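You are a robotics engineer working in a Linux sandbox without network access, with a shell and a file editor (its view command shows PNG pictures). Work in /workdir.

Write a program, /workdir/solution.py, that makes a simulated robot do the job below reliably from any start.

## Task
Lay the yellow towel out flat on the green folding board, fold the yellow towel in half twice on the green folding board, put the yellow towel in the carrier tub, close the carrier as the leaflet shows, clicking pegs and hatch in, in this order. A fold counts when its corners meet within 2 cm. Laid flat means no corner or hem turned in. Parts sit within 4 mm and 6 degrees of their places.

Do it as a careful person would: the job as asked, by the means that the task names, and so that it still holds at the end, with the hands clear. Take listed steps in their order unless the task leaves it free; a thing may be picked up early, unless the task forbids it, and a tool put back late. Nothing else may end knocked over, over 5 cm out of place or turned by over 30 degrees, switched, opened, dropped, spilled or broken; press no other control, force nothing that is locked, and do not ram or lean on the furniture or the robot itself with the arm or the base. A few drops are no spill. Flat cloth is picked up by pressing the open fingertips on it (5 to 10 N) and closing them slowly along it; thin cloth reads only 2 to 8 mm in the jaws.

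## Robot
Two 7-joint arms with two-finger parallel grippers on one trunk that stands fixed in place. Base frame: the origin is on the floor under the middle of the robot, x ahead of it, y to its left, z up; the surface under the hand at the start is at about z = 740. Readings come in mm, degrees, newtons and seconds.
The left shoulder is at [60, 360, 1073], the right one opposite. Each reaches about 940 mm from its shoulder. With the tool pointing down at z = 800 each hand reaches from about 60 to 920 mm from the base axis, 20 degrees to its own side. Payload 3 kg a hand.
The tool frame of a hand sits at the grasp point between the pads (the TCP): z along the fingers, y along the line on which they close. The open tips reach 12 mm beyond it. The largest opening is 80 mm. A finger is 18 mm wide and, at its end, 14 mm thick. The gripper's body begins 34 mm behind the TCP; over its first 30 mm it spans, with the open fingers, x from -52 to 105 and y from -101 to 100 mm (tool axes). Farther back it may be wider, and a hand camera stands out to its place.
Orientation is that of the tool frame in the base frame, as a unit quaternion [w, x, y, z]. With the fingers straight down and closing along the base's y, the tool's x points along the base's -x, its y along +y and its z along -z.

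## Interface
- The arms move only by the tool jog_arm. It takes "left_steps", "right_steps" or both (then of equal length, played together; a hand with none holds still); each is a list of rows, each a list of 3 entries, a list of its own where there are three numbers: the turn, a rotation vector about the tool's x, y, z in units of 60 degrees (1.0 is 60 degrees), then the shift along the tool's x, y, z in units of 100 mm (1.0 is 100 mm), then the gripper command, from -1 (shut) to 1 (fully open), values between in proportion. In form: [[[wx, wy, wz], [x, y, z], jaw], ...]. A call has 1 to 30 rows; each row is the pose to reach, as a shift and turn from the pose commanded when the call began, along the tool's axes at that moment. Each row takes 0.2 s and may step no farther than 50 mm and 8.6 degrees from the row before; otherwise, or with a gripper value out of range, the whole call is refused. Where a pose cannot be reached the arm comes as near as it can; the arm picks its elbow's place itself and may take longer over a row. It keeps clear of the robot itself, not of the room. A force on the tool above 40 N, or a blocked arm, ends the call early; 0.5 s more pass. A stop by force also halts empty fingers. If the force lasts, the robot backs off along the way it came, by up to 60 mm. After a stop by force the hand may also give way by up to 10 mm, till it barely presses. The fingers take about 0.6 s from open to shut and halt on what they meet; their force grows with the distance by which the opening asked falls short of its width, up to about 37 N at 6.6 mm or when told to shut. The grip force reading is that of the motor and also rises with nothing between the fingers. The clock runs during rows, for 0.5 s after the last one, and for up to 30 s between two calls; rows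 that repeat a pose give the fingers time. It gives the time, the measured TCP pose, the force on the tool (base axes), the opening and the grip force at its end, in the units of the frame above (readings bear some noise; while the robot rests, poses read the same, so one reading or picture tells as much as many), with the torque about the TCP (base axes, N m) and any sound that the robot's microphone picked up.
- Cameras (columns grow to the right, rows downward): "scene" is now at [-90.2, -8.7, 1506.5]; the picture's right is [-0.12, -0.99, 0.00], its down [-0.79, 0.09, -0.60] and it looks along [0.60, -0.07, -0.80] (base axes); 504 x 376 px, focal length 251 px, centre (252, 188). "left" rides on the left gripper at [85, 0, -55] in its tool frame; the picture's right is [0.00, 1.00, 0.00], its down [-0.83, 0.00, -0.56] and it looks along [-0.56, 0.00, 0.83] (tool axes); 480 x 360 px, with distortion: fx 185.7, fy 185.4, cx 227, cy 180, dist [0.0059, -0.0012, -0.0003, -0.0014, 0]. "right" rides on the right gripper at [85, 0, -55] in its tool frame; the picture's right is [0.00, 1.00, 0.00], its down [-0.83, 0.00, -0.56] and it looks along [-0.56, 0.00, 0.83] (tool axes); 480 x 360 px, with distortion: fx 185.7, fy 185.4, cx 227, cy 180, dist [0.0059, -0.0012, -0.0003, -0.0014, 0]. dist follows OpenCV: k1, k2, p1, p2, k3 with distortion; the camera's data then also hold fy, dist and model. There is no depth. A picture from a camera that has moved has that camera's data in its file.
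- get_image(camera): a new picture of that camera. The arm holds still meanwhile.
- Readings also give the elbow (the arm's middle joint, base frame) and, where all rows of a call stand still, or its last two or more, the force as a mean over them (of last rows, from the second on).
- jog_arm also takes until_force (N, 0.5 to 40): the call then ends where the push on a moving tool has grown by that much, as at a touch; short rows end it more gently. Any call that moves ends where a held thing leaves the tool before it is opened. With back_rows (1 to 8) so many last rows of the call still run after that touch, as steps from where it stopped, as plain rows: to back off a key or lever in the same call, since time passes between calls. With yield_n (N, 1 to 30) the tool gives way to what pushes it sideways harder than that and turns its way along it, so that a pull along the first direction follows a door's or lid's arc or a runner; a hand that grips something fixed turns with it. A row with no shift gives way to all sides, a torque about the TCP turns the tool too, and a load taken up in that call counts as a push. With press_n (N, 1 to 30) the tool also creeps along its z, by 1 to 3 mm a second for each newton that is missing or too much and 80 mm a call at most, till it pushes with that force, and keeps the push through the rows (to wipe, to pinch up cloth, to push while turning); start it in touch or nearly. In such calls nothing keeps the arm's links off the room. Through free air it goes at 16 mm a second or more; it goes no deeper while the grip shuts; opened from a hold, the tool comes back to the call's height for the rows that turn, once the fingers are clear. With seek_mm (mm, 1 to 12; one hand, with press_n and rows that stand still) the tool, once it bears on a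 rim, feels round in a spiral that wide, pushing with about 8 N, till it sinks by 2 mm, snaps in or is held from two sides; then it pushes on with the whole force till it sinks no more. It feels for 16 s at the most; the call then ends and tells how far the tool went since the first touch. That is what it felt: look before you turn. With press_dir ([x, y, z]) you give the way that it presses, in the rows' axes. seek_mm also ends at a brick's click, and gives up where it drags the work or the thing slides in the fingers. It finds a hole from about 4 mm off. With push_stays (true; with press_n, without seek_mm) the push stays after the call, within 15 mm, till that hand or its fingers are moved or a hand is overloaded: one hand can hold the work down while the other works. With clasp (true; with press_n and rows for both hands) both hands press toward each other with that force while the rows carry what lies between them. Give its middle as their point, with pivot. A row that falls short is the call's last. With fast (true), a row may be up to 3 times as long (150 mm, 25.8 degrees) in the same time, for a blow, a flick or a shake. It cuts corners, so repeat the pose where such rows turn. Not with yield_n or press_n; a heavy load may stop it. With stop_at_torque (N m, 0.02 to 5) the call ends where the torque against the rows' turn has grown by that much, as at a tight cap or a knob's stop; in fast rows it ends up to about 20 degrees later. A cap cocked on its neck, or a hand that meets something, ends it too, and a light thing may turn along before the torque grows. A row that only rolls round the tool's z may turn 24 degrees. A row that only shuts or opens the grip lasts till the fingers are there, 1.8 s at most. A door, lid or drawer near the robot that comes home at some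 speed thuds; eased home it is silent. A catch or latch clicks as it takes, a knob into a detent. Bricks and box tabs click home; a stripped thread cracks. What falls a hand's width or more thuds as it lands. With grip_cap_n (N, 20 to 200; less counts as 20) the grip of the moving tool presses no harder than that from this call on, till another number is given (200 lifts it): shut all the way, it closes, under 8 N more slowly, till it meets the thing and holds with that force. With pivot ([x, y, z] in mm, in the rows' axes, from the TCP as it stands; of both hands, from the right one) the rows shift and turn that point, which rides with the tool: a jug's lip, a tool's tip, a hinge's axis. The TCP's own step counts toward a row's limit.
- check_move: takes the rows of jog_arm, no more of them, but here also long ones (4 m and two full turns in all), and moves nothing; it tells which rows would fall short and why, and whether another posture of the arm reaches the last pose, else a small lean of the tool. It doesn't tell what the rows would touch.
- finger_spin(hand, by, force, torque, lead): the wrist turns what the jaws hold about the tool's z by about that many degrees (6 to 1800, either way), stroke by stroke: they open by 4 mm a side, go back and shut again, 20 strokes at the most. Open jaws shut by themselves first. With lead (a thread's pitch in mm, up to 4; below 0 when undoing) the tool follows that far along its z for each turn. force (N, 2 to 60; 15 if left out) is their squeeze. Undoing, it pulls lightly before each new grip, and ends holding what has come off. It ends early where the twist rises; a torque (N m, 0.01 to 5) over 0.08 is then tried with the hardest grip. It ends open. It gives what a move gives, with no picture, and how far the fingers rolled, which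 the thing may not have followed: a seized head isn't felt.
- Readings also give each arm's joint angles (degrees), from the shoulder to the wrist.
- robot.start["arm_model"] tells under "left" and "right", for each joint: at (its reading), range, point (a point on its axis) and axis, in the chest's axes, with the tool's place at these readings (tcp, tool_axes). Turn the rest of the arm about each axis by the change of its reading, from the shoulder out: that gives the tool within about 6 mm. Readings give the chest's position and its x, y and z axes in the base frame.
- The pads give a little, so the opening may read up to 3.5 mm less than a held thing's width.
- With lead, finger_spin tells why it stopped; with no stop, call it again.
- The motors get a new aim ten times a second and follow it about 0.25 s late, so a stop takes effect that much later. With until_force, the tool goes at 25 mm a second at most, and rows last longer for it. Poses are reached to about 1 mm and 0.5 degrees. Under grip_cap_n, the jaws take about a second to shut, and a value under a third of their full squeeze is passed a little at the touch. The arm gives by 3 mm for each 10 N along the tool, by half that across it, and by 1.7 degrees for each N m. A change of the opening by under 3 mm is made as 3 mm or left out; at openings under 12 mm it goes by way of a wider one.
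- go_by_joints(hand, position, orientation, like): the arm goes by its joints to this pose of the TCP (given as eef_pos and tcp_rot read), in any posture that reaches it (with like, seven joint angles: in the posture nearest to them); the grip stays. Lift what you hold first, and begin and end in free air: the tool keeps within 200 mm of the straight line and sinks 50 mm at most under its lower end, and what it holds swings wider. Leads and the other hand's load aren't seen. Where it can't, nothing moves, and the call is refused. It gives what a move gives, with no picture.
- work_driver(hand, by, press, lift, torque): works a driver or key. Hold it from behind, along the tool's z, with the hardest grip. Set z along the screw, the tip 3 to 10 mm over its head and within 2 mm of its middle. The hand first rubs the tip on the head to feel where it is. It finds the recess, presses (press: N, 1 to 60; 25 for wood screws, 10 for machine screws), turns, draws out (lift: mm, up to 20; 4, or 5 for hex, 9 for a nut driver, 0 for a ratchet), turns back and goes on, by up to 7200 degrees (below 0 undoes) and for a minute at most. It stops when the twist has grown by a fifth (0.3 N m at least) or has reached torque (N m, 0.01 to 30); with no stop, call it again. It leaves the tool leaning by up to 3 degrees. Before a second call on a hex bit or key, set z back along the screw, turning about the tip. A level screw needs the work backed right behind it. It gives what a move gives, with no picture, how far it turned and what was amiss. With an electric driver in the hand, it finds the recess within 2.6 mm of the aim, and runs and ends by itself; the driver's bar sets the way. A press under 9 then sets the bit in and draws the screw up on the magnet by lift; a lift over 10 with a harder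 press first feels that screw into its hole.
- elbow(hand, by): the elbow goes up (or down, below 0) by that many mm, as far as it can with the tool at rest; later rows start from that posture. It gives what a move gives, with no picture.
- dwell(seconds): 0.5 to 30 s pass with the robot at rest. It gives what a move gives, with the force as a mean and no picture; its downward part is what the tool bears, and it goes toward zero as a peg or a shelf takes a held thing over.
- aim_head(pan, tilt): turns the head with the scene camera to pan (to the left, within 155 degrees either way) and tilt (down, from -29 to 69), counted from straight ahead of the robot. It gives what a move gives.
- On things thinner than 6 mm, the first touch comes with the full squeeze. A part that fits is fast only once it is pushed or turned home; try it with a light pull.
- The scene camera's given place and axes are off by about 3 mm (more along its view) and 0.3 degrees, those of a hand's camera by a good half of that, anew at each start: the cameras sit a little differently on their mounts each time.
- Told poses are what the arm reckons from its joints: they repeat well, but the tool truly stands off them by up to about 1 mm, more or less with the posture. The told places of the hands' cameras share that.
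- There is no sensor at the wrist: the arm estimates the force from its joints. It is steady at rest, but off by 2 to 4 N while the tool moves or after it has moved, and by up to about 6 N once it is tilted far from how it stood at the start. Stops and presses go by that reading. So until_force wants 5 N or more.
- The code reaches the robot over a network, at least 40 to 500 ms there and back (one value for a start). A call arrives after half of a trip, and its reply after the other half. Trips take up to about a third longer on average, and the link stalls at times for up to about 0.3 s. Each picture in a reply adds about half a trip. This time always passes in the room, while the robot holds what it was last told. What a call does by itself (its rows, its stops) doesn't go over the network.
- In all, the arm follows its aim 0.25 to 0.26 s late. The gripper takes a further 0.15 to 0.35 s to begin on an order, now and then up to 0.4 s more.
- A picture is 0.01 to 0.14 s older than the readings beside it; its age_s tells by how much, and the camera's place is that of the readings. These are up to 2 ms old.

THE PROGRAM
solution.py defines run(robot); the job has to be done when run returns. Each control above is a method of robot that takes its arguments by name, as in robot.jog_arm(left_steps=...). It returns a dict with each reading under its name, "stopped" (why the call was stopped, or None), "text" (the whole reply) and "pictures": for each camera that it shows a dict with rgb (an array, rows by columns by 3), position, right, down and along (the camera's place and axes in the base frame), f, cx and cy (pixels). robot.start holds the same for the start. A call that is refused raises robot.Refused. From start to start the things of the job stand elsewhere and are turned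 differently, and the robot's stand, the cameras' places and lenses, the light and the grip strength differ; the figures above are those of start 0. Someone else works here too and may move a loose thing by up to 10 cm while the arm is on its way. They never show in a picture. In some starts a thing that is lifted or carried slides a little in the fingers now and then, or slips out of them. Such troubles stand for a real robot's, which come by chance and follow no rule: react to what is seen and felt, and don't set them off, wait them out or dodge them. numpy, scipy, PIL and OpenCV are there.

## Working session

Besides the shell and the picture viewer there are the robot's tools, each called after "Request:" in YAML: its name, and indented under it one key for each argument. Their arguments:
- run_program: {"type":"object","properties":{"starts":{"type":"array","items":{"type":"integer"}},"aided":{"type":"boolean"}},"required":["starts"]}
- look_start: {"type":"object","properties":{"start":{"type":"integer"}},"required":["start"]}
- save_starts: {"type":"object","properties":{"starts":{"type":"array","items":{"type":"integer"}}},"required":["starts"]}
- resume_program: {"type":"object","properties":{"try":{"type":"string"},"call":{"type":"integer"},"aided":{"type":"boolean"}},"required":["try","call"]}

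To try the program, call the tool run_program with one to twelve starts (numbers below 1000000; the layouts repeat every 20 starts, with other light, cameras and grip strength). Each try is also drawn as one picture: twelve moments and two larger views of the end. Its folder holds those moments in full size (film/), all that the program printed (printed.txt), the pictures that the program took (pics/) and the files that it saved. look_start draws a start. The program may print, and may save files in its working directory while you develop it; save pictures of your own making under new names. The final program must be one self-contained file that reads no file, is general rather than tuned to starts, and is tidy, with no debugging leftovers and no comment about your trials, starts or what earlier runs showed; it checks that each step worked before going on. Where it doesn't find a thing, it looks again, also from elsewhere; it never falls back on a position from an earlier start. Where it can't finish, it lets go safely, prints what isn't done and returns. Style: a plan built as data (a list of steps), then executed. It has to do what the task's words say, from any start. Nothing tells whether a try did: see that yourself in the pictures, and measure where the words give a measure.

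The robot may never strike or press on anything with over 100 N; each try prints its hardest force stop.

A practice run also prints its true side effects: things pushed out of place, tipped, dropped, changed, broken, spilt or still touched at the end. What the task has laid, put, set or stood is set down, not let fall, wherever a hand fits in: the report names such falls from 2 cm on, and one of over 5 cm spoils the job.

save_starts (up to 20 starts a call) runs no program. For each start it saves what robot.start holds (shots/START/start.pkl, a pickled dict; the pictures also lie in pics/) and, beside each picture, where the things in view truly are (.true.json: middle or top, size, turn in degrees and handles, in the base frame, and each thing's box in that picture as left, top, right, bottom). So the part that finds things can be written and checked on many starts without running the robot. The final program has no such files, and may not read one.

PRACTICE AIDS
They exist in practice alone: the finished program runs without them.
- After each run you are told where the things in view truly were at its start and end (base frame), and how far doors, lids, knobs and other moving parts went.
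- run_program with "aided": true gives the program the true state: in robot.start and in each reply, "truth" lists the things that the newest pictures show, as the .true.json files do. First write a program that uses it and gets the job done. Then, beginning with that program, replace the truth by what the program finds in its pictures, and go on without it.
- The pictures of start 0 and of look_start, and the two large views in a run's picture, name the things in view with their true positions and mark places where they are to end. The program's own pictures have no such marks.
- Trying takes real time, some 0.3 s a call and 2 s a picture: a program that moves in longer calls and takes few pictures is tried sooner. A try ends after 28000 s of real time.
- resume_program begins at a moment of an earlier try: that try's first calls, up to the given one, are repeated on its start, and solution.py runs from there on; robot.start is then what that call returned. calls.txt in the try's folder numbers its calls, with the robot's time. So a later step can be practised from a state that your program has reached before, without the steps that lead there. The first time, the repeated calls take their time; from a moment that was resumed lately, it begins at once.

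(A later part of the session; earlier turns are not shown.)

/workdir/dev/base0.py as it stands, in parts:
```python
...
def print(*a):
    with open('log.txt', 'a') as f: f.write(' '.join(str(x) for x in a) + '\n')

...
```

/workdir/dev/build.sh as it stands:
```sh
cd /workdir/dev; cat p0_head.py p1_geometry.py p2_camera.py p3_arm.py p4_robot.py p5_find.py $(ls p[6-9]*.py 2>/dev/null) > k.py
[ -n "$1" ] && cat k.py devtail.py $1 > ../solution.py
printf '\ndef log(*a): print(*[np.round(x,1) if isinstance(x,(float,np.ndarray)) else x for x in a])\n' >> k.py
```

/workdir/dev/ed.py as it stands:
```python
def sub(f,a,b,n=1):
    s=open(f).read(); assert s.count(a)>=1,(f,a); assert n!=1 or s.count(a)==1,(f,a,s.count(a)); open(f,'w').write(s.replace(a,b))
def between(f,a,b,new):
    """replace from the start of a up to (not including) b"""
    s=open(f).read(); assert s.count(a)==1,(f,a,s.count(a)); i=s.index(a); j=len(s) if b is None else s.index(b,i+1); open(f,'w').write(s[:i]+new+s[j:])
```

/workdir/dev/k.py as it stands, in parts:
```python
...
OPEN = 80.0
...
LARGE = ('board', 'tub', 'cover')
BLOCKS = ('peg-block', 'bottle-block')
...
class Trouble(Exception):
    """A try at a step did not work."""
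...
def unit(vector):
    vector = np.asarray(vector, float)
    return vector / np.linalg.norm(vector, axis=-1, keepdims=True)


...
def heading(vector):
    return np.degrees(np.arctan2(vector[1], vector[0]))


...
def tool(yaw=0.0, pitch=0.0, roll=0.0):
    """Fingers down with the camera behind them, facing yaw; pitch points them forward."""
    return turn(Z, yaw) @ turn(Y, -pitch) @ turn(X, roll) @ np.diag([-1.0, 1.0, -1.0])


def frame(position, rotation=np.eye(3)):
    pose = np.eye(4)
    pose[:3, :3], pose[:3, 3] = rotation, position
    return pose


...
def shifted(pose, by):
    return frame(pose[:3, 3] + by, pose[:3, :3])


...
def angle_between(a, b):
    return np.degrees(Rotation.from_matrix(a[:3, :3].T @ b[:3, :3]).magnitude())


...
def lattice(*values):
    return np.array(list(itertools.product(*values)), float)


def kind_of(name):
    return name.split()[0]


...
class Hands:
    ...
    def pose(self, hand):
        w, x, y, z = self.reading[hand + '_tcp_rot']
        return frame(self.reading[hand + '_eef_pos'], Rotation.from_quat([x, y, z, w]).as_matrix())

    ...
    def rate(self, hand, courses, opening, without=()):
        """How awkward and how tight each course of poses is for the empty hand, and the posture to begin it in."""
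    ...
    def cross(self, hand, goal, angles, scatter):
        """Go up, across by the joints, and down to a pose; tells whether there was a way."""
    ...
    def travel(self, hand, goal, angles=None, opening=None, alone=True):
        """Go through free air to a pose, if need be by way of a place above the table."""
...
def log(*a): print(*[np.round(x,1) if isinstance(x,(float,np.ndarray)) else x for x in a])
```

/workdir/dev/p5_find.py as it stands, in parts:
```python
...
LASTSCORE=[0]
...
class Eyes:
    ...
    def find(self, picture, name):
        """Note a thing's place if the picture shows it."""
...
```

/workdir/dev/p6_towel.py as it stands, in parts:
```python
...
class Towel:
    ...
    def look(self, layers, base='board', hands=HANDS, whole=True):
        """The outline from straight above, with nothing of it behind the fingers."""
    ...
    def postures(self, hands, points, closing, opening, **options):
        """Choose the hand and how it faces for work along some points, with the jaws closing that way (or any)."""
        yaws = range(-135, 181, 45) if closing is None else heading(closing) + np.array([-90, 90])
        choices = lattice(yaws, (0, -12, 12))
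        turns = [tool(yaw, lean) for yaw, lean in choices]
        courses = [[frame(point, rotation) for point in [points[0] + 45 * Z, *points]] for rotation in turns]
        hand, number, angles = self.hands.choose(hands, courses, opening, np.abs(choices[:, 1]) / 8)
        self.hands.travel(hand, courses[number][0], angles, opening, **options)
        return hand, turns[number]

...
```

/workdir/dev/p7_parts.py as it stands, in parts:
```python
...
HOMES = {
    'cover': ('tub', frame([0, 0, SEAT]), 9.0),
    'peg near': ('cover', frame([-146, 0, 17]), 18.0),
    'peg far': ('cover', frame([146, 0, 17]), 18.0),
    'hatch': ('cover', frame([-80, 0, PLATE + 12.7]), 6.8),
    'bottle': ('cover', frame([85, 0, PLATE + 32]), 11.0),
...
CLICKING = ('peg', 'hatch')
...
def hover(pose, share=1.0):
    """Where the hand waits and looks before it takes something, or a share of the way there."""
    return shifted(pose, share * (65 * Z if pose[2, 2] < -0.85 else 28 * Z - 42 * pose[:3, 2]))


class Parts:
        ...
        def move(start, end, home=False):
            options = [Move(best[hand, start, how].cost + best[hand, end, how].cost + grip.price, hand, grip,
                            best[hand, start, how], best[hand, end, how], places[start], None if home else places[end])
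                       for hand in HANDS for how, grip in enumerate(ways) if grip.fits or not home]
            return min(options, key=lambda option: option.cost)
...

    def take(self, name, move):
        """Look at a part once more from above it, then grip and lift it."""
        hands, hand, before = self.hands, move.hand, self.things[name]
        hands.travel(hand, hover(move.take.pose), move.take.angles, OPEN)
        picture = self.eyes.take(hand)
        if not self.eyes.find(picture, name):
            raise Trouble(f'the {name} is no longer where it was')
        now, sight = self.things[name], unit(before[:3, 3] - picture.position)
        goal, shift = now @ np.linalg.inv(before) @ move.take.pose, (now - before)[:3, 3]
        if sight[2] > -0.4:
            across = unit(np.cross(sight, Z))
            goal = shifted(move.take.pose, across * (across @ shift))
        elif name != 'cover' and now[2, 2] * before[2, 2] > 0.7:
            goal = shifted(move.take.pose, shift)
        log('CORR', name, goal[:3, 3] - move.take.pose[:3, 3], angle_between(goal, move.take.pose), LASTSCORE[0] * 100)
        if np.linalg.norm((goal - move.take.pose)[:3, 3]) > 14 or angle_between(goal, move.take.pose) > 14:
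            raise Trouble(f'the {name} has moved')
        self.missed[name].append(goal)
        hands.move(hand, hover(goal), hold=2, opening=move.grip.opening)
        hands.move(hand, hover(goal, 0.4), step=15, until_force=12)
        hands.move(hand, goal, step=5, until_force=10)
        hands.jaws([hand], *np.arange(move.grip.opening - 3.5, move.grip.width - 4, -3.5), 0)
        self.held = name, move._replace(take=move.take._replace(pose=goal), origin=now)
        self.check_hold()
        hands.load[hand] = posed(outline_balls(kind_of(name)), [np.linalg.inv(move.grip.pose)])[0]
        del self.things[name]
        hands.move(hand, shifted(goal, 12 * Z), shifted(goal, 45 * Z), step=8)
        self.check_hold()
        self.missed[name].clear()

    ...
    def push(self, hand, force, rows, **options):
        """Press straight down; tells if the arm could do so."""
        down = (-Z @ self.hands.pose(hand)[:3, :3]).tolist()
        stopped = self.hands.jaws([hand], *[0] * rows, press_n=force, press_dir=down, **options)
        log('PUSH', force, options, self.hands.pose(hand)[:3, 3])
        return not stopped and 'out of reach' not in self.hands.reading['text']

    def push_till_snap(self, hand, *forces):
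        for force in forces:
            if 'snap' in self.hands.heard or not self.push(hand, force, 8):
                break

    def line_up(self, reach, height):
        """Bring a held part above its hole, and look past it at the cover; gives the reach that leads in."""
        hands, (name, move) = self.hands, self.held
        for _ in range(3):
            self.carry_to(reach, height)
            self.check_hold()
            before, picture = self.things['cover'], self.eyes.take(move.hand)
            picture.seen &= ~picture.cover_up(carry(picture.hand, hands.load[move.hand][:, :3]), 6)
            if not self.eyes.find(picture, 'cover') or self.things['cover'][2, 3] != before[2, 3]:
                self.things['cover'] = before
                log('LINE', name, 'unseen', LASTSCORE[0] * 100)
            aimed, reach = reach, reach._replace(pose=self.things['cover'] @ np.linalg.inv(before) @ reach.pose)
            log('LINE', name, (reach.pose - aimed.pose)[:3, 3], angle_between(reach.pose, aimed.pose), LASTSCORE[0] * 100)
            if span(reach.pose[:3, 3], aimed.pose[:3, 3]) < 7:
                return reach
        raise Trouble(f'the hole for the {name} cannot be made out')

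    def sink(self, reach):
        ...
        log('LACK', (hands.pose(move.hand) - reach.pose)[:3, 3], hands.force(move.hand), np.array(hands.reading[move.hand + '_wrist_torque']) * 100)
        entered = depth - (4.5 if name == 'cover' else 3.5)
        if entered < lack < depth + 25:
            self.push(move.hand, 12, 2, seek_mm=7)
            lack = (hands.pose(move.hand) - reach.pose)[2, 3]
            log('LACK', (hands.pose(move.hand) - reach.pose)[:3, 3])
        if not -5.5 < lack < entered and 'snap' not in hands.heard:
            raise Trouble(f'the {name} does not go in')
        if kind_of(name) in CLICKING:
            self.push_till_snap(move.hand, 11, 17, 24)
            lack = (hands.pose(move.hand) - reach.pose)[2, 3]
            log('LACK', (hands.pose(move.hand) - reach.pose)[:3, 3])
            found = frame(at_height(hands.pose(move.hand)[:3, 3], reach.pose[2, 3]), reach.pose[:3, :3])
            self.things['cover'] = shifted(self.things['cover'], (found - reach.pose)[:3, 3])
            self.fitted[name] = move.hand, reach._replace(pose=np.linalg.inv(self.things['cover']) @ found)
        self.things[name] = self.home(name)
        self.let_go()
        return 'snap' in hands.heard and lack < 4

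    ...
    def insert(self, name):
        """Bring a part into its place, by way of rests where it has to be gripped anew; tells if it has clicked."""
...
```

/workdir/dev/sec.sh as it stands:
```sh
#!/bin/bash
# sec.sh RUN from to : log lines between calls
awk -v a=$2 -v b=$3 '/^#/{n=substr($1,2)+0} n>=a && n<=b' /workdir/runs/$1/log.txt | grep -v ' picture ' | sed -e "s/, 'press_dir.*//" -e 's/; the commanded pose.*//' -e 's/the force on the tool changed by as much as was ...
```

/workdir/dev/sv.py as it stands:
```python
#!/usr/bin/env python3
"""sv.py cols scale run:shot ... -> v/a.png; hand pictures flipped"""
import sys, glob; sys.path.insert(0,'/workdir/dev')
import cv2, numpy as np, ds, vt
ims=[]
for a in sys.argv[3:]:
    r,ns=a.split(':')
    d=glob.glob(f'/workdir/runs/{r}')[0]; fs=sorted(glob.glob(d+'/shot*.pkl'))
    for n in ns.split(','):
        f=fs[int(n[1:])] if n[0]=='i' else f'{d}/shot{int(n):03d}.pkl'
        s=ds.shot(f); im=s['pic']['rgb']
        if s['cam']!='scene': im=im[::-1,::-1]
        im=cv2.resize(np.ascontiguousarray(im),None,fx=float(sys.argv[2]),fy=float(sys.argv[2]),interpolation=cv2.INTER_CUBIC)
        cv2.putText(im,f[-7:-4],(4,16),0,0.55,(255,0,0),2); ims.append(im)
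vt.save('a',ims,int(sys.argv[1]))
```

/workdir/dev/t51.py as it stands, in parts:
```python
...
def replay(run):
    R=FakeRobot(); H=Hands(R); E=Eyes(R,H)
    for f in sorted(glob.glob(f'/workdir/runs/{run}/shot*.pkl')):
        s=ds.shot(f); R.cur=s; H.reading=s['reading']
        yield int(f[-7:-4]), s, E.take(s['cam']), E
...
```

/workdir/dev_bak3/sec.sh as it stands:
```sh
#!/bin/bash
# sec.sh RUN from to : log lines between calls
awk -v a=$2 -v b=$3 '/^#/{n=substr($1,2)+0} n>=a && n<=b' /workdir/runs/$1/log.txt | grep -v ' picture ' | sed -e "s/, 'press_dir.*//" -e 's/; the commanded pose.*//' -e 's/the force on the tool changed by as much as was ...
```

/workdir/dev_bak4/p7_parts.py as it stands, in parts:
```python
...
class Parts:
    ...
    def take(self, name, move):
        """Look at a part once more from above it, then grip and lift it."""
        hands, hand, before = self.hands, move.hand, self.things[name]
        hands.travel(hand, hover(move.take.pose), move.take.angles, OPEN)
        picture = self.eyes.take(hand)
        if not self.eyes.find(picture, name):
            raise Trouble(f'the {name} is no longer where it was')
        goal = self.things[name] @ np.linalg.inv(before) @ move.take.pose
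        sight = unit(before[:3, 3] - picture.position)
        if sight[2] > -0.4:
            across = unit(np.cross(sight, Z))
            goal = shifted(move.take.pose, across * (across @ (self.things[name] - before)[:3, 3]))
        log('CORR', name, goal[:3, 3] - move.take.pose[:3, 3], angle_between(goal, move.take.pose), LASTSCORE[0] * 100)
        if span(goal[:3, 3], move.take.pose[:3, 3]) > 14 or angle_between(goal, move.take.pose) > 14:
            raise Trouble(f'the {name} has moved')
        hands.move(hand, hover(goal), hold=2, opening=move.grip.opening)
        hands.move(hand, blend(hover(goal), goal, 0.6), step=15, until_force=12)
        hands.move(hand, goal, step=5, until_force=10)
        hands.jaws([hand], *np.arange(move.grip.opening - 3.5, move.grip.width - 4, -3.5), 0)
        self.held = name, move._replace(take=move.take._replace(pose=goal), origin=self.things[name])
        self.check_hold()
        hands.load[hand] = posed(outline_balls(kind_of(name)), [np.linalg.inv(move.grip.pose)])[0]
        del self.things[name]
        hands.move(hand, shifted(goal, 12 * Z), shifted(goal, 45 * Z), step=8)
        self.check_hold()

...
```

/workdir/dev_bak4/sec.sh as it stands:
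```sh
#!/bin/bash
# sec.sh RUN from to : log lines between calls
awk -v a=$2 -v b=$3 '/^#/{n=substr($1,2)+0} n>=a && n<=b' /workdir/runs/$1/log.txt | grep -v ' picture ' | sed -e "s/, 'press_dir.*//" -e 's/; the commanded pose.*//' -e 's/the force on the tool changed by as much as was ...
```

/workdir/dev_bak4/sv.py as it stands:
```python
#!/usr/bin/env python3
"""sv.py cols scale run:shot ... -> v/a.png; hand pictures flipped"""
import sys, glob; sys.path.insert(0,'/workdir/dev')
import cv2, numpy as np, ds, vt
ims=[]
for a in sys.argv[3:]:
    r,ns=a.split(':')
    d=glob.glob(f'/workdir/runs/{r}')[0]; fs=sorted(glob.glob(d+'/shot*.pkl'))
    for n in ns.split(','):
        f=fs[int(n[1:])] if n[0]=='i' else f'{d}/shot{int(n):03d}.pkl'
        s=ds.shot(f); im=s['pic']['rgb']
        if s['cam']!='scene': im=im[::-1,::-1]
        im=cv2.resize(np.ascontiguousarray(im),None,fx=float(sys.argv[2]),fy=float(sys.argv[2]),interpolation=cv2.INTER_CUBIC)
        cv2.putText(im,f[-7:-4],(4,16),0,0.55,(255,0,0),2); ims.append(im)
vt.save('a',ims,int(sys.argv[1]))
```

View /workdir/v/a.png

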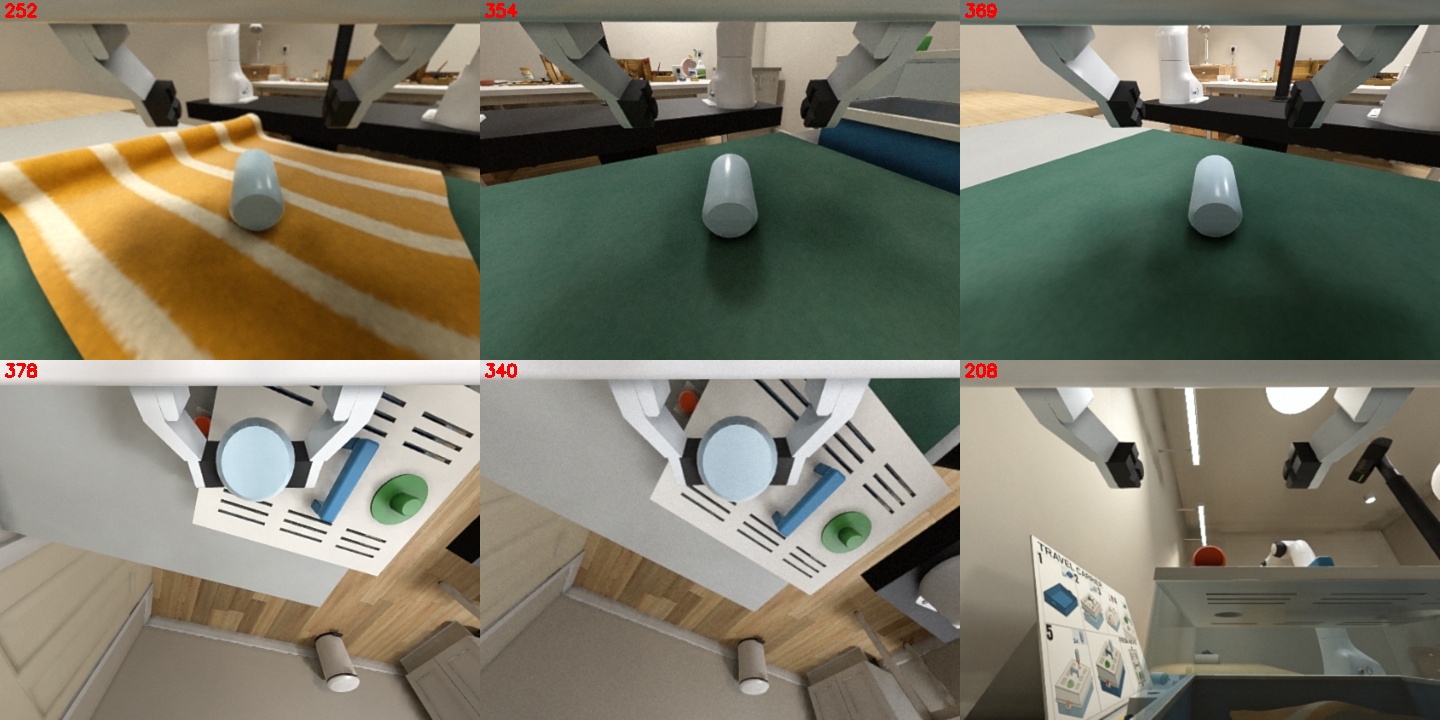

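```bash
cd /workdir/dev; ./sec.sh 040_start74 330 352 190 | head -60; ./sec.sh 040_start62 1 30 190 | head -50
```

```text
#330 t753 jog l [736.6,125.8,822.2] F [-1,1,-2] op 79.7 g 0 J [53,61,-41,77,13,59,100]  
CORR bottle [1.1,3.9,0.] 0.5 69.6
#332 t755 jog l [736.3,129.7,822.6] F [1,0,-1] op 53.6 g 0 J [53,61,-41,78,14,59,100]  
#333 t758 jog l [736.9,130.4,782.6] F [-2,0,0] op 53.6 g 0 J [52,65,-40,76,14,56,101]  {'until_force': 12}
#334 t760 jog l [737.1,129.,757.1] F [-1,0,0] op 53.6 g 0 J [51,68,-39,75,15,54,102]  {'until_force': 10}
#335 t763 jog l [737.1,128.9,757.3] F [-1,0,0] op 32.8 g 42 J [51,68,-39,75,15,54,102]  
#336 t765 jog l [737.5,130.7,802.] F [-1,-2,0] op 32.8 g 42 J [52,63,-40,77,14,57,100]  
#337 t766 jog l [736.9,130.2,904.2] F [-1,0,-2] op 32.8 g 42 J [54,53,-43,78,10,64,99]  
#338 t771 go_ l [634.6,428.9,1048.4] F [1,0,1] op 32.8 g 43 J [14,35,-6,82,-41,112,-45]  
#339 t773 jog l [634.2,429.1,963.1] F [3,0,0] op 32.8 g 42 J [13,40,-6,84,-40,105,-40]  
LINE bottle [-169.5,-0.7,0.] 180.0 87.7
#341 t775 jog l [634.2,429.3,996.3] F [2,-1,1] op 32.8 g 42 J [13,38,-6,84,-40,108,-42]  
#342 t779 go_ l [465.,428.1,1081.9] F [-2,1,-4] op 32.8 g 42 J [2,-29,-31,155,63,58,60]  
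#343 t781 jog l [465.3,429.2,963.7] F [-3,1,-3] op 32.8 g 42 J [7,-9,-38,155,77,61,36]  
LINE bottle [170.8,0.9,-0.] 180.0 100.0
#345 t783 jog l [465.1,428.7,1065.9] F [-3,2,-6] op 32.8 g 42 J [4,-27,-33,155,64,58,57]  
#346 t788 go_ l [636.1,429.5,997.1] F [1,-1,0] op 32.8 g 42 J [13,38,-6,83,-41,108,-42]  
#347 t789 jog l [634.8,428.4,963.5] F [1,-1,2] op 32.8 g 42 J [12,40,-6,84,-40,105,-40]  
LINE bottle [-0.6,0.1,-0.] 0.0 79.3
#349 t796 jog l [635.2,429.4,919.6] F [0,0,2] op 32.8 g 42 J [12,44,-5,84,-39,102,-37]  {'until_force': 7}
    | stopped in row 26 (left hand): until
LACK [0.1,0.2,6.6] [-0.2,-0.4,2.3] [22.,28.,6.]
#350 t798 jog l [635.2,429.3,919.4] F [0,0,1] op 53.6 g 0 J [12,44,-5,84,-39,102,-37]  
#351 t799 jog l [651.7,408.3,951.6] F [1,1,0] op 53.6 g 0 J [13,45,-5,78,-39,107,-40]  
#352 t801 jog l [651.6,408.4,951.8] F [1,0,1] op 79.7 g 0 J [13,45,-5,78,-39,107,-40]  
#1 t4 go_ l [160.8,960.4,1080.1] F [-2,1,0] op 80.0 g 0 J [-73,10,-8,104,2,66,-1]  
#2 t7 go_ r [585.4,-676.1,1037.1] F [2,0,0] op 80.0 g 0 J [-29,13,-2,106,0,61,9]  
#3 t9 go_ r [159.8,-959.4,1080.4] F [2,1,1] op 80.0 g 0 J [-74,10,-7,104,1,66,-2]  
#5 t14 go_ l [549.4,229.9,1046.] F [0,1,0] op 80.0 g 0 J [8,2,5,117,3,74,12] like [19, 2, -5, 117, 4, 74, 12] 
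#7 t18 go_ l [159.9,960.,1080.3] F [-2,0,-1] op 80.0 g 0 J [-74,10,-8,104,2,66,-2]  
#8 t22 go_ r [548.3,-230.1,1045.7] F [3,1,0] op 80.0 g 0 J [14,2,0,118,4,74,12]  
== lay the towel out flat on the board 9
#10 t28 go_ r [160.8,-959.9,1080.] F [2,1,0] op 80.0 g 0 J [-74,10,-7,104,1,66,-1]  
#11 t30 go_ l [613.3,657.8,1027.7] F [-1,2,1] op 80.0 g 0 J [-23,21,-7,95,6,73,8]  
#12 t33 go_ l [645.8,101.4,970.6] F [-4,1,-2] op 80.0 g 0 J [26,32,-5,86,10,80,18]  
SHAPE [[450,144],[455,-64],[723,-66],[702,240]] len [208,268,307,269] blunt [2.9,1.1,1.1,1.2] hid 0.0 area 71.9
   TRUE1 [[539,103],[456,-63],[714,-65],[702,240]] z 764.0 794.0 78.0
FLAP [534.8,99.8,759.7] [443.6,242.9,759.7]
#14 t37 go_ l [612.5,658.5,1027.2] F [-2,2,-1] op 80.0 g 0 J [-25,21,-5,95,6,73,8]  
#15 t40 go_ l [161.2,960.,1079.6] F [-3,-1,-1] op 80.0 g 0 J [-74,10,-6,104,1,66,-1]  
#16 t42 jog r [159.8,-959.7,1080.1] F [2,1,0] op 34.1 g 0 J [-74,10,-7,104,1,66,-1]  
#17 t45 go_ r [673.,-553.6,994.9] F [2,-1,2] op 34.1 g 0 J [-12,21,-7,102,3,58,4]  
#18 t47 go_ r [528.,110.3,905.3] F [1,0,1] op 34.1 g 0 J [51,31,-6,101,4,49,10]  
#19 t49 jog r [527.7,109.9,820.2] F [1,0,1] op 34.1 g 0 J [49,39,-5,100,5,41,9]  
#20 t50 jog r [528.,110.7,780.1] F [1,0,2] op 34.1 g 0 J [49,44,-4,99,5,37,9]  
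#21 t52 jog r [528.1,110.8,775.6] F [1,1,5] op 34.1 g 0 J [49,44,-4,99,5,37,9]  {'press_n': 6}
#22 t60 jog r [527.7,111.9,774.8] F [1,0,6] op 4.3 g 7 J [49,45,-4,99,5,37,10]  {'press_n': 6}
#23 t63 jog r [454.9,225.4,781.8] F [2,0,1] op 3.7 g 4 J [58,50,-3,86,3,44,22]  
#24 t65 jog r [454.4,225.6,782.3] F [2,1,1] op 39.7 g 0 J [58,50,-3,86,3,44,22]  
#25 t67 jog r [448.7,234.6,852.1] F [2,0,0] op 39.7 g 0 J [59,44,-3,87,2,50,23]  
#26 t68 jog r [449.3,234.,920.2] F [1,1,-1] op 39.7 g 0 J [59,38,-3,86,2,56,23]  
#27 t72 go_ r [712.4,-496.,1006.8] F [2,0,0] op 39.7 g 0 J [-9,24,-4,95,2,61,11]  
#28 t74 go_ r [159.9,-959.8,1080.3] F [2,-1,0] op 39.7 g 0 J [-75,10,-6,104,1,66,-1]  
#29 t77 go_ l [611.9,648.,1025.6] F [0,0,-1] op 80.0 g 0 J [-23,20,-6,97,6,72,9]  
#30 t80 go_ l [629.7,87.1,970.6] F [0,1,0] op 80.0 g 0 J [28,30,-6,88,10,79,19]  
```

```bash
cd /workdir/dev; ./sec.sh 040_start62 30 75 190 | grep -v '^#' | head -40; python3 sv.py 2 1.5 040_start62:13 040_start62:31 040_start62:4; python3 t33.py 2>&1 | head -3; cat t33.py
```

```text
SHAPE [[448,245],[456,-65],[726,-65],[702,240]] len [309,270,306,254] blunt [1.2,1.1,1.3,1.2] hid 1.7 area 79.9
   TRUE1 [[451,243],[456,-64],[714,-65],[702,240]] z 761.0 794.0 87.0
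SHAPE [[447,245],[455,-65],[724,-65],[701,240]] len [310,269,306,255] blunt [1.2,1.1,1.2,1.3] hid 0.0 area 79.8
   TRUE1 [[449,244],[456,-64],[714,-65],[702,240]] z 760.0 794.0 87.0
PULL 1 [-15.8,-46.1,0.]
CHOOSE left 0 inf
TROUBLE Trouble('there is no room to work at [590. -51. 817.]') 
== lay the towel out flat on the board 47
SHAPE [[447,245],[456,-65],[725,-65],[702,240]] len [310,269,305,255] blunt [1.2,1.1,1.3,1.3] hid 0.0 area 79.9
   TRUE1 [[449,244],[456,-64],[714,-65],[702,240]] z 760.0 794.0 87.0
PULL 1 [-16.1,-46.,0.]
CHOOSE left 0 inf
TROUBLE Trouble('there is no room to work at [591. -51. 817.]') 
== lay the towel out flat on the board 49
SHAPE [[447,245],[456,-65],[725,-65],[702,240]] len [310,269,306,255] blunt [1.2,1.1,1.3,1.2] hid 0.0 area 80.0
   TRUE1 [[449,244],[456,-64],[714,-65],[702,240]] z 760.0 794.0 87.0
PULL 1 [-15.5,-46.,0.]
CHOOSE left 0 inf
TROUBLE Trouble('there is no room to work at [590. -51. 817.]') 
== lay the towel out flat on the board 51
SHAPE [[447,245],[455,-65],[725,-65],[702,240]] len [310,269,306,255] blunt [1.2,1.1,1.3,1.2] hid 0.0 area 80.0
   TRUE1 [[449,244],[456,-64],[714,-65],[702,240]] z 760.0 794.0 87.0
PULL 1 [-15.6,-46.,0.]
CHOOSE left 0 inf
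TROUBLE Trouble('there is no room to work at [590. -51. 817.]') 
NOT DONE lay the towel out flat on the board
== set the cover on the tub 55
PLAN cover direct 0.1 best 0.1 left home take z [0,-3,-10] 0.1 put z [0,-3,-10] 0.0 w 14 40
PLAN cover direct 0.1 best 0.1 left home take z [0,-3,-10] 0.1 put z [0,-3,-10] 0.0 w 14 40
CORR cover [1.9,-0.1,0.] 0.2 91.2
    | stopped in row 17 (left hand): until
LACK [1.2,-0.6,7.5] [-2.,2.1,-3.9] [-8.,-7.,4.]
    | the left tool went since the first touch: [-4.2, 3.7, -0.7]
PUSH 12 {'seek_mm': 7} [593.8,431.,893.7]
LACK [-4.,4.,-1.3]
Traceback (most recent call last):
  File "/workdir/dev/t33.py", line 3, in <module>
    run, names = sys.argv[1], sys.argv[2].split(',')
import sys, glob; sys.path.insert(0,'/workdir/dev')
import numpy as np, ds
run, names = sys.argv[1], sys.argv[2].split(',')
lo, hi = (int(sys.argv[3]), int(sys.argv[4])) if len(sys.argv) > 3 else (0, 9999)
for f in sorted(glob.glob(f'/workdir/runs/{run}/shot*.pkl')):
    n = int(f[-7:-4])
    if not lo <= n <= hi: continue
    s = ds.shot(f); out = []
    for t in s['truth'] or []:
        if any(k in t['name'] for k in names) and ('centre' in t or 'top' in t):
            out.append(f"{t['name'].split()[-1]} {np.round(t.get('centre', t.get('top')), 1).tolist()} {t.get('yaw', t.get('turn'))}")
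    h = s['cam'] if s['cam'] != 'scene' else 'left'
    print(n, s['cam'][0], s['reading'][h + '_eef_pos'], s['reading'][h + '_opening'], '|', '; '.join(out))
```

View /workdir/v/a.png

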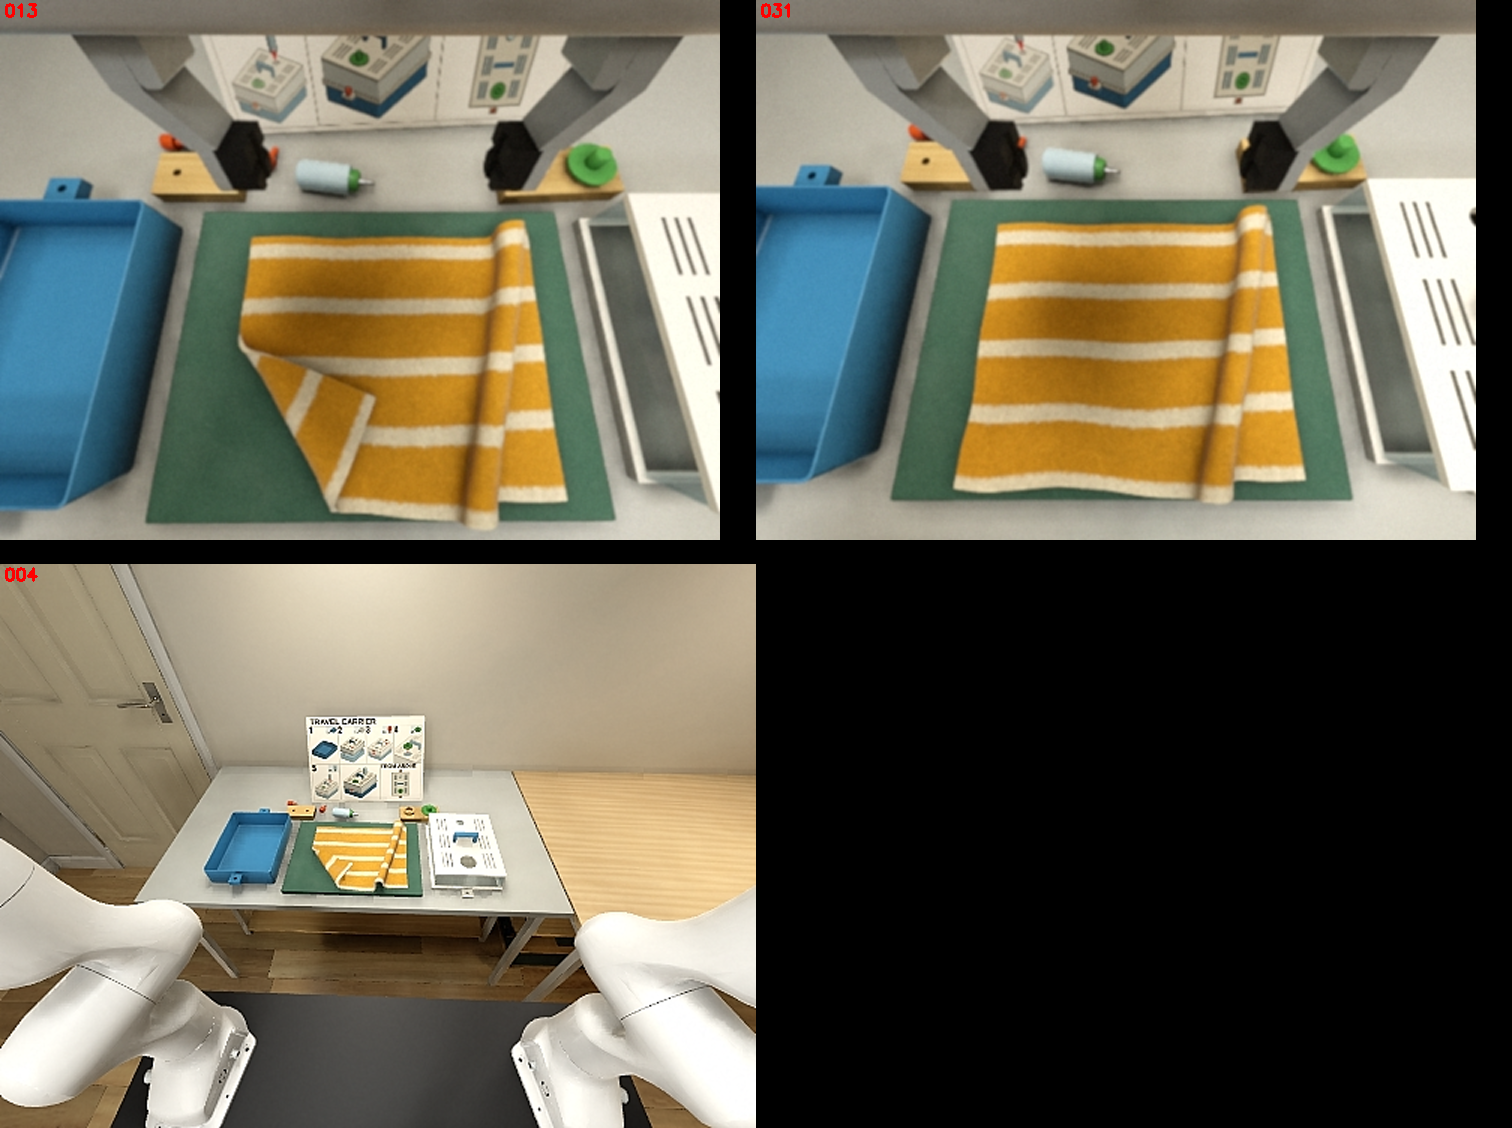

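```bash
cd /workdir/dev; cat p3_arm.py; cat t35.py
```

```text
# ---------------------------------------------------------------- arms and obstacles

class Arm:
    """Kinematics of one arm, for many postures at once."""

    def __init__(self, model, chest):
        self.zero = np.array(model['at'], float)
        self.low, self.high = np.array(model['range'], float).T
        self.low[3], self.high[3] = ELBOW_RANGE
        self.points = carry(chest, model['point'])
        self.axes = unit(model['axis']) @ chest[:3, :3].T
        axes = Rotation.from_matrix(np.array(model['tool_axes'], float).T).as_matrix()
        self.tool = chest @ frame(model['tcp'], axes)

    def forward(self, angles):
        """Tool poses, and a point and the axis of each joint."""
        moved = np.tile(np.eye(4), (len(angles), 1, 1))
        points, axes = [], []
        for point, axis, angle in zip(self.points, self.axes, np.radians(angles - self.zero).T):
            points.append(moved[:, :3, :3] @ point + moved[:, :3, 3])
            axes.append(moved[:, :3, :3] @ axis)
            skew = np.cross(np.eye(3), axis)
            joint = np.tile(np.eye(4), (len(angles), 1, 1))
            joint[:, :3, :3] += (np.sin(angle)[:, None, None] * skew
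                                 + (1 - np.cos(angle))[:, None, None] * (skew @ skew))
            joint[:, :3, 3] = point - joint[:, :3, :3] @ point
            moved = moved @ joint
        return moved @ self.tool, np.stack(points, 1), np.stack(axes, 1)

    def strain(self, angles):
        """How awkward postures are, and the slope of that."""
        under = np.clip(1 - (angles - self.low) / JOINT_ROOM, 0, None)
        over = np.clip(1 - (self.high - angles) / JOINT_ROOM, 0, None)
        twist = np.array([0, 0, 0.4, 0, 0.2, 0, 0]) / 90 ** 2
        cost = (2 * under ** 2 + 2 * over ** 2 + twist * angles ** 2).sum(1)
        return cost, 4 * (over - under) / JOINT_ROOM + 2 * twist * angles

    def refine(self, poses, angles, rounds=12, easing=0, free_roll=False):
        """Postures that reach the poses, and their strain: the nearest ones, unless some rounds go to easing them."""
        low, high = self.low + 1, self.high - 1
        if free_roll:
            low[6], high[6] = -np.inf, np.inf
        for count in range(rounds):
            reached, points, axes = self.forward(angles)
            swing = poses[:, :3, :3] @ reached[:, :3, :3].transpose(0, 2, 1)
            error = np.hstack([(poses[:, :3, 3] - reached[:, :3, 3]) / 200, rotation_vectors(swing)])
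            levers = np.cross(axes, reached[:, None, :3, 3] - points) / 200
            jacobian = np.concatenate([levers, axes], 2).transpose(0, 2, 1)
            ease = np.clip(-2.0 * self.strain(angles)[1], -0.15, 0.15) * (count < easing)
            rest = error[..., None] - jacobian @ ease[..., None]
            gram = jacobian @ jacobian.transpose(0, 2, 1) + 0.004 * np.eye(6)
            step = ease + (jacobian.transpose(0, 2, 1) @ np.linalg.solve(gram, rest))[..., 0]
            step /= np.maximum(1, np.abs(step).max(1, keepdims=True) / 0.6)
            angles = np.clip(angles + np.degrees(step), low, high)
        apart = np.linalg.norm(points[:, 4] - self.points[1] * [1, -1, 1], axis=1) - OTHER_SHOULDER_ROOM
        nimble = np.linalg.svd(jacobian * np.repeat([0.2, 1], 3)[:, None], compute_uv=False)[:, -1]
        cost = self.strain(angles)[0] + np.clip(1 - apart / 25, 0, 1) ** 2 + (NEAR_SINGULAR / (nimble + 1e-9)) ** 2
        return angles, np.where((np.linalg.norm(error, axis=1) < 0.004) & (apart > 0), cost, np.inf)

    def postures(self, poses):
        """From each of the usual postures in turn, one that reaches each pose, and its strain."""
        out = poses[:, :3, 3] - self.points[0]
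        facing = np.degrees(np.arctan2(out[:, 1], out[:, 0])) * np.sign(self.axes[0, 2])
        seeds = np.concatenate([np.array(seed, float) + np.outer(facing, np.eye(7)[0]) for seed in POSTURES])
        targets = np.concatenate([poses] * len(POSTURES))
        angles, _ = self.refine(targets, seeds, 8, free_roll=True)
        middle = (self.low[6] + self.high[6]) / 2
        angles[:, 6] = middle + wrap(angles[:, 6] - middle)
        return self.refine(targets, angles, 20, easing=17)

    def solve(self, poses):
        """The easiest posture for each pose, and its strain (infinite out of reach)."""
        return easiest(*self.postures(np.asarray(poses)))

    def links(self, angles):
        """Tool poses, and balls (x, y, z, radius) that hold the forearm and the wrist."""
        poses, points, _ = self.forward(angles)
        shares = np.linspace(0, 1, 6)[None, :, None]
        centres = points[:, 3, None] * (1 - shares) + points[:, 4, None] * shares
        return poses, np.concatenate([centres, np.full((len(angles), 6, 1), 68.0)], 2)


def easiest(angles, costs):
    """Of the postures found for each pose, the one that costs least."""
    costs = costs.reshape(len(POSTURES), -1)
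    return angles.reshape(*costs.shape, 7)[costs.argmin(0), np.arange(costs.shape[1])], costs.min(0)


def hand_balls(opening, margin=0.0):
    """The hand as balls (x, y, z, radius) in the tool frame; the fingertips get no margin."""
    half = opening / 2
    tips = [lattice([-8, 8], side * (half + np.array([1, 13])), [0, 11], [1]) for side in (-1, 1)]
    parts = [lattice([-11, 11], side * (half + np.array([out - 10, out])), [z], [1])
             for side in (-1, 1) for out, z in ((21, -12), (29, -24))]
    parts += [lattice([-14, 14], np.linspace(-92, 92, 15), [-40], [6]),
              lattice([-14, 14], np.linspace(-96, 96, 9), [-56], [8]),
              lattice([-22, 22], np.linspace(-90, 90, 7), [-80, -100], [11]),
              lattice([-49, -31], [-12, 12], [-48, -63, -78], [4]),
              lattice([0], [0], [-125, -160, -200], [50]),
              lattice([0], [0], [-240], [55])]
    parts += [lattice([x], [-11, 11], [z], [3]) for x, z in ((93, -50), (76, -62), (108, -68), (92, -80), (52, -82))]
    return np.vstack([np.vstack(tips), np.vstack(parts) + [0, 0, 0, margin]])


def box(pose, low, high):
    """An obstacle from two corners in a thing's frame: the way into its axes, and its half sizes."""
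    low, high = np.array(low, float), np.array(high, float)
    return np.linalg.inv(pose @ frame((low + high) / 2)), (high - low) / 2


def clearance(balls, boxes):
    """Least distance from each set of balls to the boxes."""
    least = np.full(len(balls), np.inf)
    centres = balls[..., :3].reshape(-1, 3).T
    for inward, half in boxes:
        beyond = np.abs(inward[:3, :3] @ centres + inward[:3, 3:]) - half[:, None]
        distance = np.sqrt((np.maximum(beyond, 0) ** 2).sum(0)) + np.minimum(beyond.max(0), 0)
        least = np.minimum(least, (distance.reshape(balls.shape[:2]) - balls[..., 3]).min(1))
    return least


def posed(balls, poses):
    """Balls of the tool frame in the base frame, for each tool pose."""
    poses = np.asarray(poses)
    centres = balls[:, :3] @ poses[:, :3, :3].transpose(0, 2, 1) + poses[:, None, :3, 3]
    return np.concatenate([centres, np.broadcast_to(balls[:, 3:], centres.shape[:2] + (1,))], 2)


"""offline worlds with a leaflet for all layouts"""
import glob, pickle, json; from k import *; import k, ds; from t10 import world as w0; from t7 import tpose
def world(n):
    H,E,P=w0(n)
    if 'leaflet' not in H.things:
        for r in sorted(glob.glob('/workdir/runs/0[13]*_start*')):
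            if int(r.split('start')[1])%20==n:
                for f in sorted(glob.glob(r+'/shot*.pkl'))[:1]:
                    s=ds.shot(f)
                    if s['cam']=='scene':
                        pose=find_leaflet(Picture(s['pic']))
                        if pose is not None: H.things['leaflet']=pose; return H,E,P
    return H,E,P
if __name__=='__main__':
    for n in range(20):
        H,E,P=world(n); t=H.things['tub'][:2,3]; print(n,t,*[(k_[:3]+k_[4:7],(v[:2,3]-t).round().astype(int).tolist()) for k_,v in H.things.items() if k_!='tub'])
```

```bash
cd /workdir/dev; python3 - <<'E'
from ed import *
sub('p6_towel.py', "choices = lattice(yaws, (0, -12, 12))", "choices = lattice(yaws, (0, -12, 12, -24, 24))")
sub('p7_parts.py', '''    def take(self, name, move):
        """Look at a part once more from above it, then grip and lift it."""
        hands, hand, before = self.hands, move.hand, self.things[name]
        hands.travel(hand, hover(move.take.pose), move.take.angles, OPEN)
        picture = self.eyes.take(hand)
        if not self.eyes.find(picture, name):
            raise Trouble(f'the {name} is no longer where it was')
        now, sight = self.things[name], unit(before[:3, 3] - picture.position)
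        goal, shift = now @ np.linalg.inv(before) @ move.take.pose, (now - before)[:3, 3]
        if sight[2] > -0.4:
            across = unit(np.cross(sight, Z))
            goal = shifted(move.take.pose, across * (across @ shift))
        elif name != 'cover' and now[2, 2] * before[2, 2] > 0.7:
            goal = shifted(move.take.pose, shift)
        log('CORR', name, goal[:3, 3] - move.take.pose[:3, 3], angle_between(goal, move.take.pose), LASTSCORE[0] * 100)
        if np.linalg.norm((goal - move.take.pose)[:3, 3]) > 14 or angle_between(goal, move.take.pose) > 14:
            raise Trouble(f'the {name} has moved')
        self.missed[name].append(goal)
''', '''    def sight(self, name, move):
        """Wait above a part and look at it; gives the tool pose that takes it, or None if it is not seen there."""
        before, planned = self.things[name], move.take.pose
        self.hands.travel(move.hand, hover(planned), move.take.angles, OPEN)
        picture = self.eyes.take(move.hand)
        if not self.eyes.find(picture, name):
            return None
        now, sight = self.things[name], unit(before[:3, 3] - picture.position)
        goal, shift = now @ np.linalg.inv(before) @ planned, (now - before)[:3, 3]
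        if sight[2] > -0.4:
            across = unit(np.cross(sight, Z))
            goal = shifted(planned, across * (across @ shift))
        elif name != 'cover' and now[2, 2] * before[2, 2] > 0.7:
            goal = shifted(planned, shift)
        log('CORR', name, goal[:3, 3] - planned[:3, 3], angle_between(goal, planned), LASTSCORE[0] * 100)
        return goal if np.linalg.norm((goal - planned)[:3, 3]) < 14 and angle_between(goal, planned) < 14 else None

    def take(self, name, move):
        """Grip and lift a part. If it is not seen from above its grip, a look from elsewhere must show it unmoved."""
        hands, hand, before = self.hands, move.hand, self.things[name]
        goal = self.sight(name, move)
        if goal is None:
            self.things[name] = before
            now, goal = self.eyes.look(name, [hand]), move.take.pose
            log('AGAIN', name, (now - before)[:3, 3])
            if np.linalg.norm((now - before)[:3, 3]) > 4 or now[:, 2] @ before[:, 2] < 0.98 or name == 'cover':
                raise Trouble(f'the {name} has moved')
            hands.travel(hand, hover(goal), move.take.angles)
        self.missed[name].append(goal)
''')
sub('p7_parts.py', "move._replace(take=move.take._replace(pose=goal), origin=now)", "move._replace(take=move.take._replace(pose=goal), origin=self.things[name])")
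sub('p7_parts.py', '''            if not self.eyes.find(picture, 'cover') or self.things['cover'][2, 3] != before[2, 3]:
                self.things['cover'] = before
''', '''            self.eyes.find(picture, 'cover')
            if self.things['cover'][2, 3] != before[2, 3] or angle_between(self.things['cover'], before) > 45:
                self.things['cover'] = before
''')
sub('p7_parts.py', '''        if kind_of(name) in CLICKING:
            self.push_till_snap(move.hand, 11, 17, 24)
''', '''        if kind_of(name) not in CLICKING and lack > 1.5:
            self.push(move.hand, 9, 8)
        if kind_of(name) in CLICKING:
            self.push_till_snap(move.hand, 11, 17, 24)
''')
E
sh build.sh
cat > t67.py <<'E'
import sys; sys.path.insert(0,'/workdir/dev')
from t51 import *
for n,s,pic,E in replay('040_start62'):
    if n<10:
        for name in ['leaflet', *LARGE, *BLOCKS, *list(HOMES)[1:]]: E.find(pic,name)
    else: break
H=E.hands; print({k_:v[:3,3].round() for k_,v in H.things.items()})
start=np.array([590,-51,772.]); pts=[start,start+[-16,-51,0]]
choices = lattice(heading([1,0])+np.array([-90,90]), (0, -12, 12,-24,24))
courses = [[frame(p, tool(y,l)) for p in [pts[0]+45*Z,*pts]] for y,l in choices]
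for h in HANDS: print(h, H.rate(h,courses,80)[0].round(1))
# bottle & cover checks
import t7
for run,nn in (('040_start62',252),('040_start72',354),('040_start85',369)):
    last=None
    for n,s,pic,E in replay(run):
        if n<10:
            for name in ['leaflet', *LARGE, *BLOCKS]: E.find(pic,name)
        if n<nn and n>nn-16:
            E.things.pop('bottle',None) if last is None else 0
            ok=E.find(pic,'bottle'); last=E.things.get('bottle'); print(run,n,ok,k.LASTSCORE[0], None if last is None else (last[:3,3].round(),last[:3,2].round(2)))
        if n==nn:
            ok=E.find(pic,'bottle'); last=E.things.get('bottle'); print(run,n,'*',ok,k.LASTSCORE[0],last[:3,3].round(),last[:3,2].round(2)); break
E
python3 t67.py
```

```text
{'leaflet': array([871.,  76., 740.]), 'board': array([587., 102., 740.]), 'tub': array([596., 428., 740.]), 'cover': array([ 597., -237.,  740.]), 'peg-block': array([785., 313., 740.]), 'bottle-block': array([ 790., -116.,  740.]), 'hatch': array([ 790., -151.,  782.]), 'bottle': array([781., 164., 757.]), 'peg near': array([836., 362., 750.]), 'peg far': array([804., 239., 750.])}
left [1.8 inf 0.2 inf 0.1 2.4 0.3 inf 0.1 inf]
right [1.8 inf 0.4 inf 0.4 2.  0.2 inf 0.1 inf]
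040_start62 248 True 0.7073320150375366 (array([593., 115., 773.]), array([0.8, 0.6, 0. ]))
040_start62 252 * True 0.6167052626609802 [559.  94. 773.] [0.8 0.6 0. ]
040_start72 350 True 0.7628602385520935 (array([562.,  67., 773.]), array([ 0.9, -0.5,  0. ]))
040_start72 354 * True 0.76206374168396 [565.  65. 773.] [ 0.9 -0.5  0. ]
040_start85 365 True 0.7394953966140747 (array([590., 115., 773.]), array([0.9, 0.5, 0. ]))
040_start85 369 * True 0.8358004689216614 [588. 113. 773.] [0.9 0.5 0. ]
```

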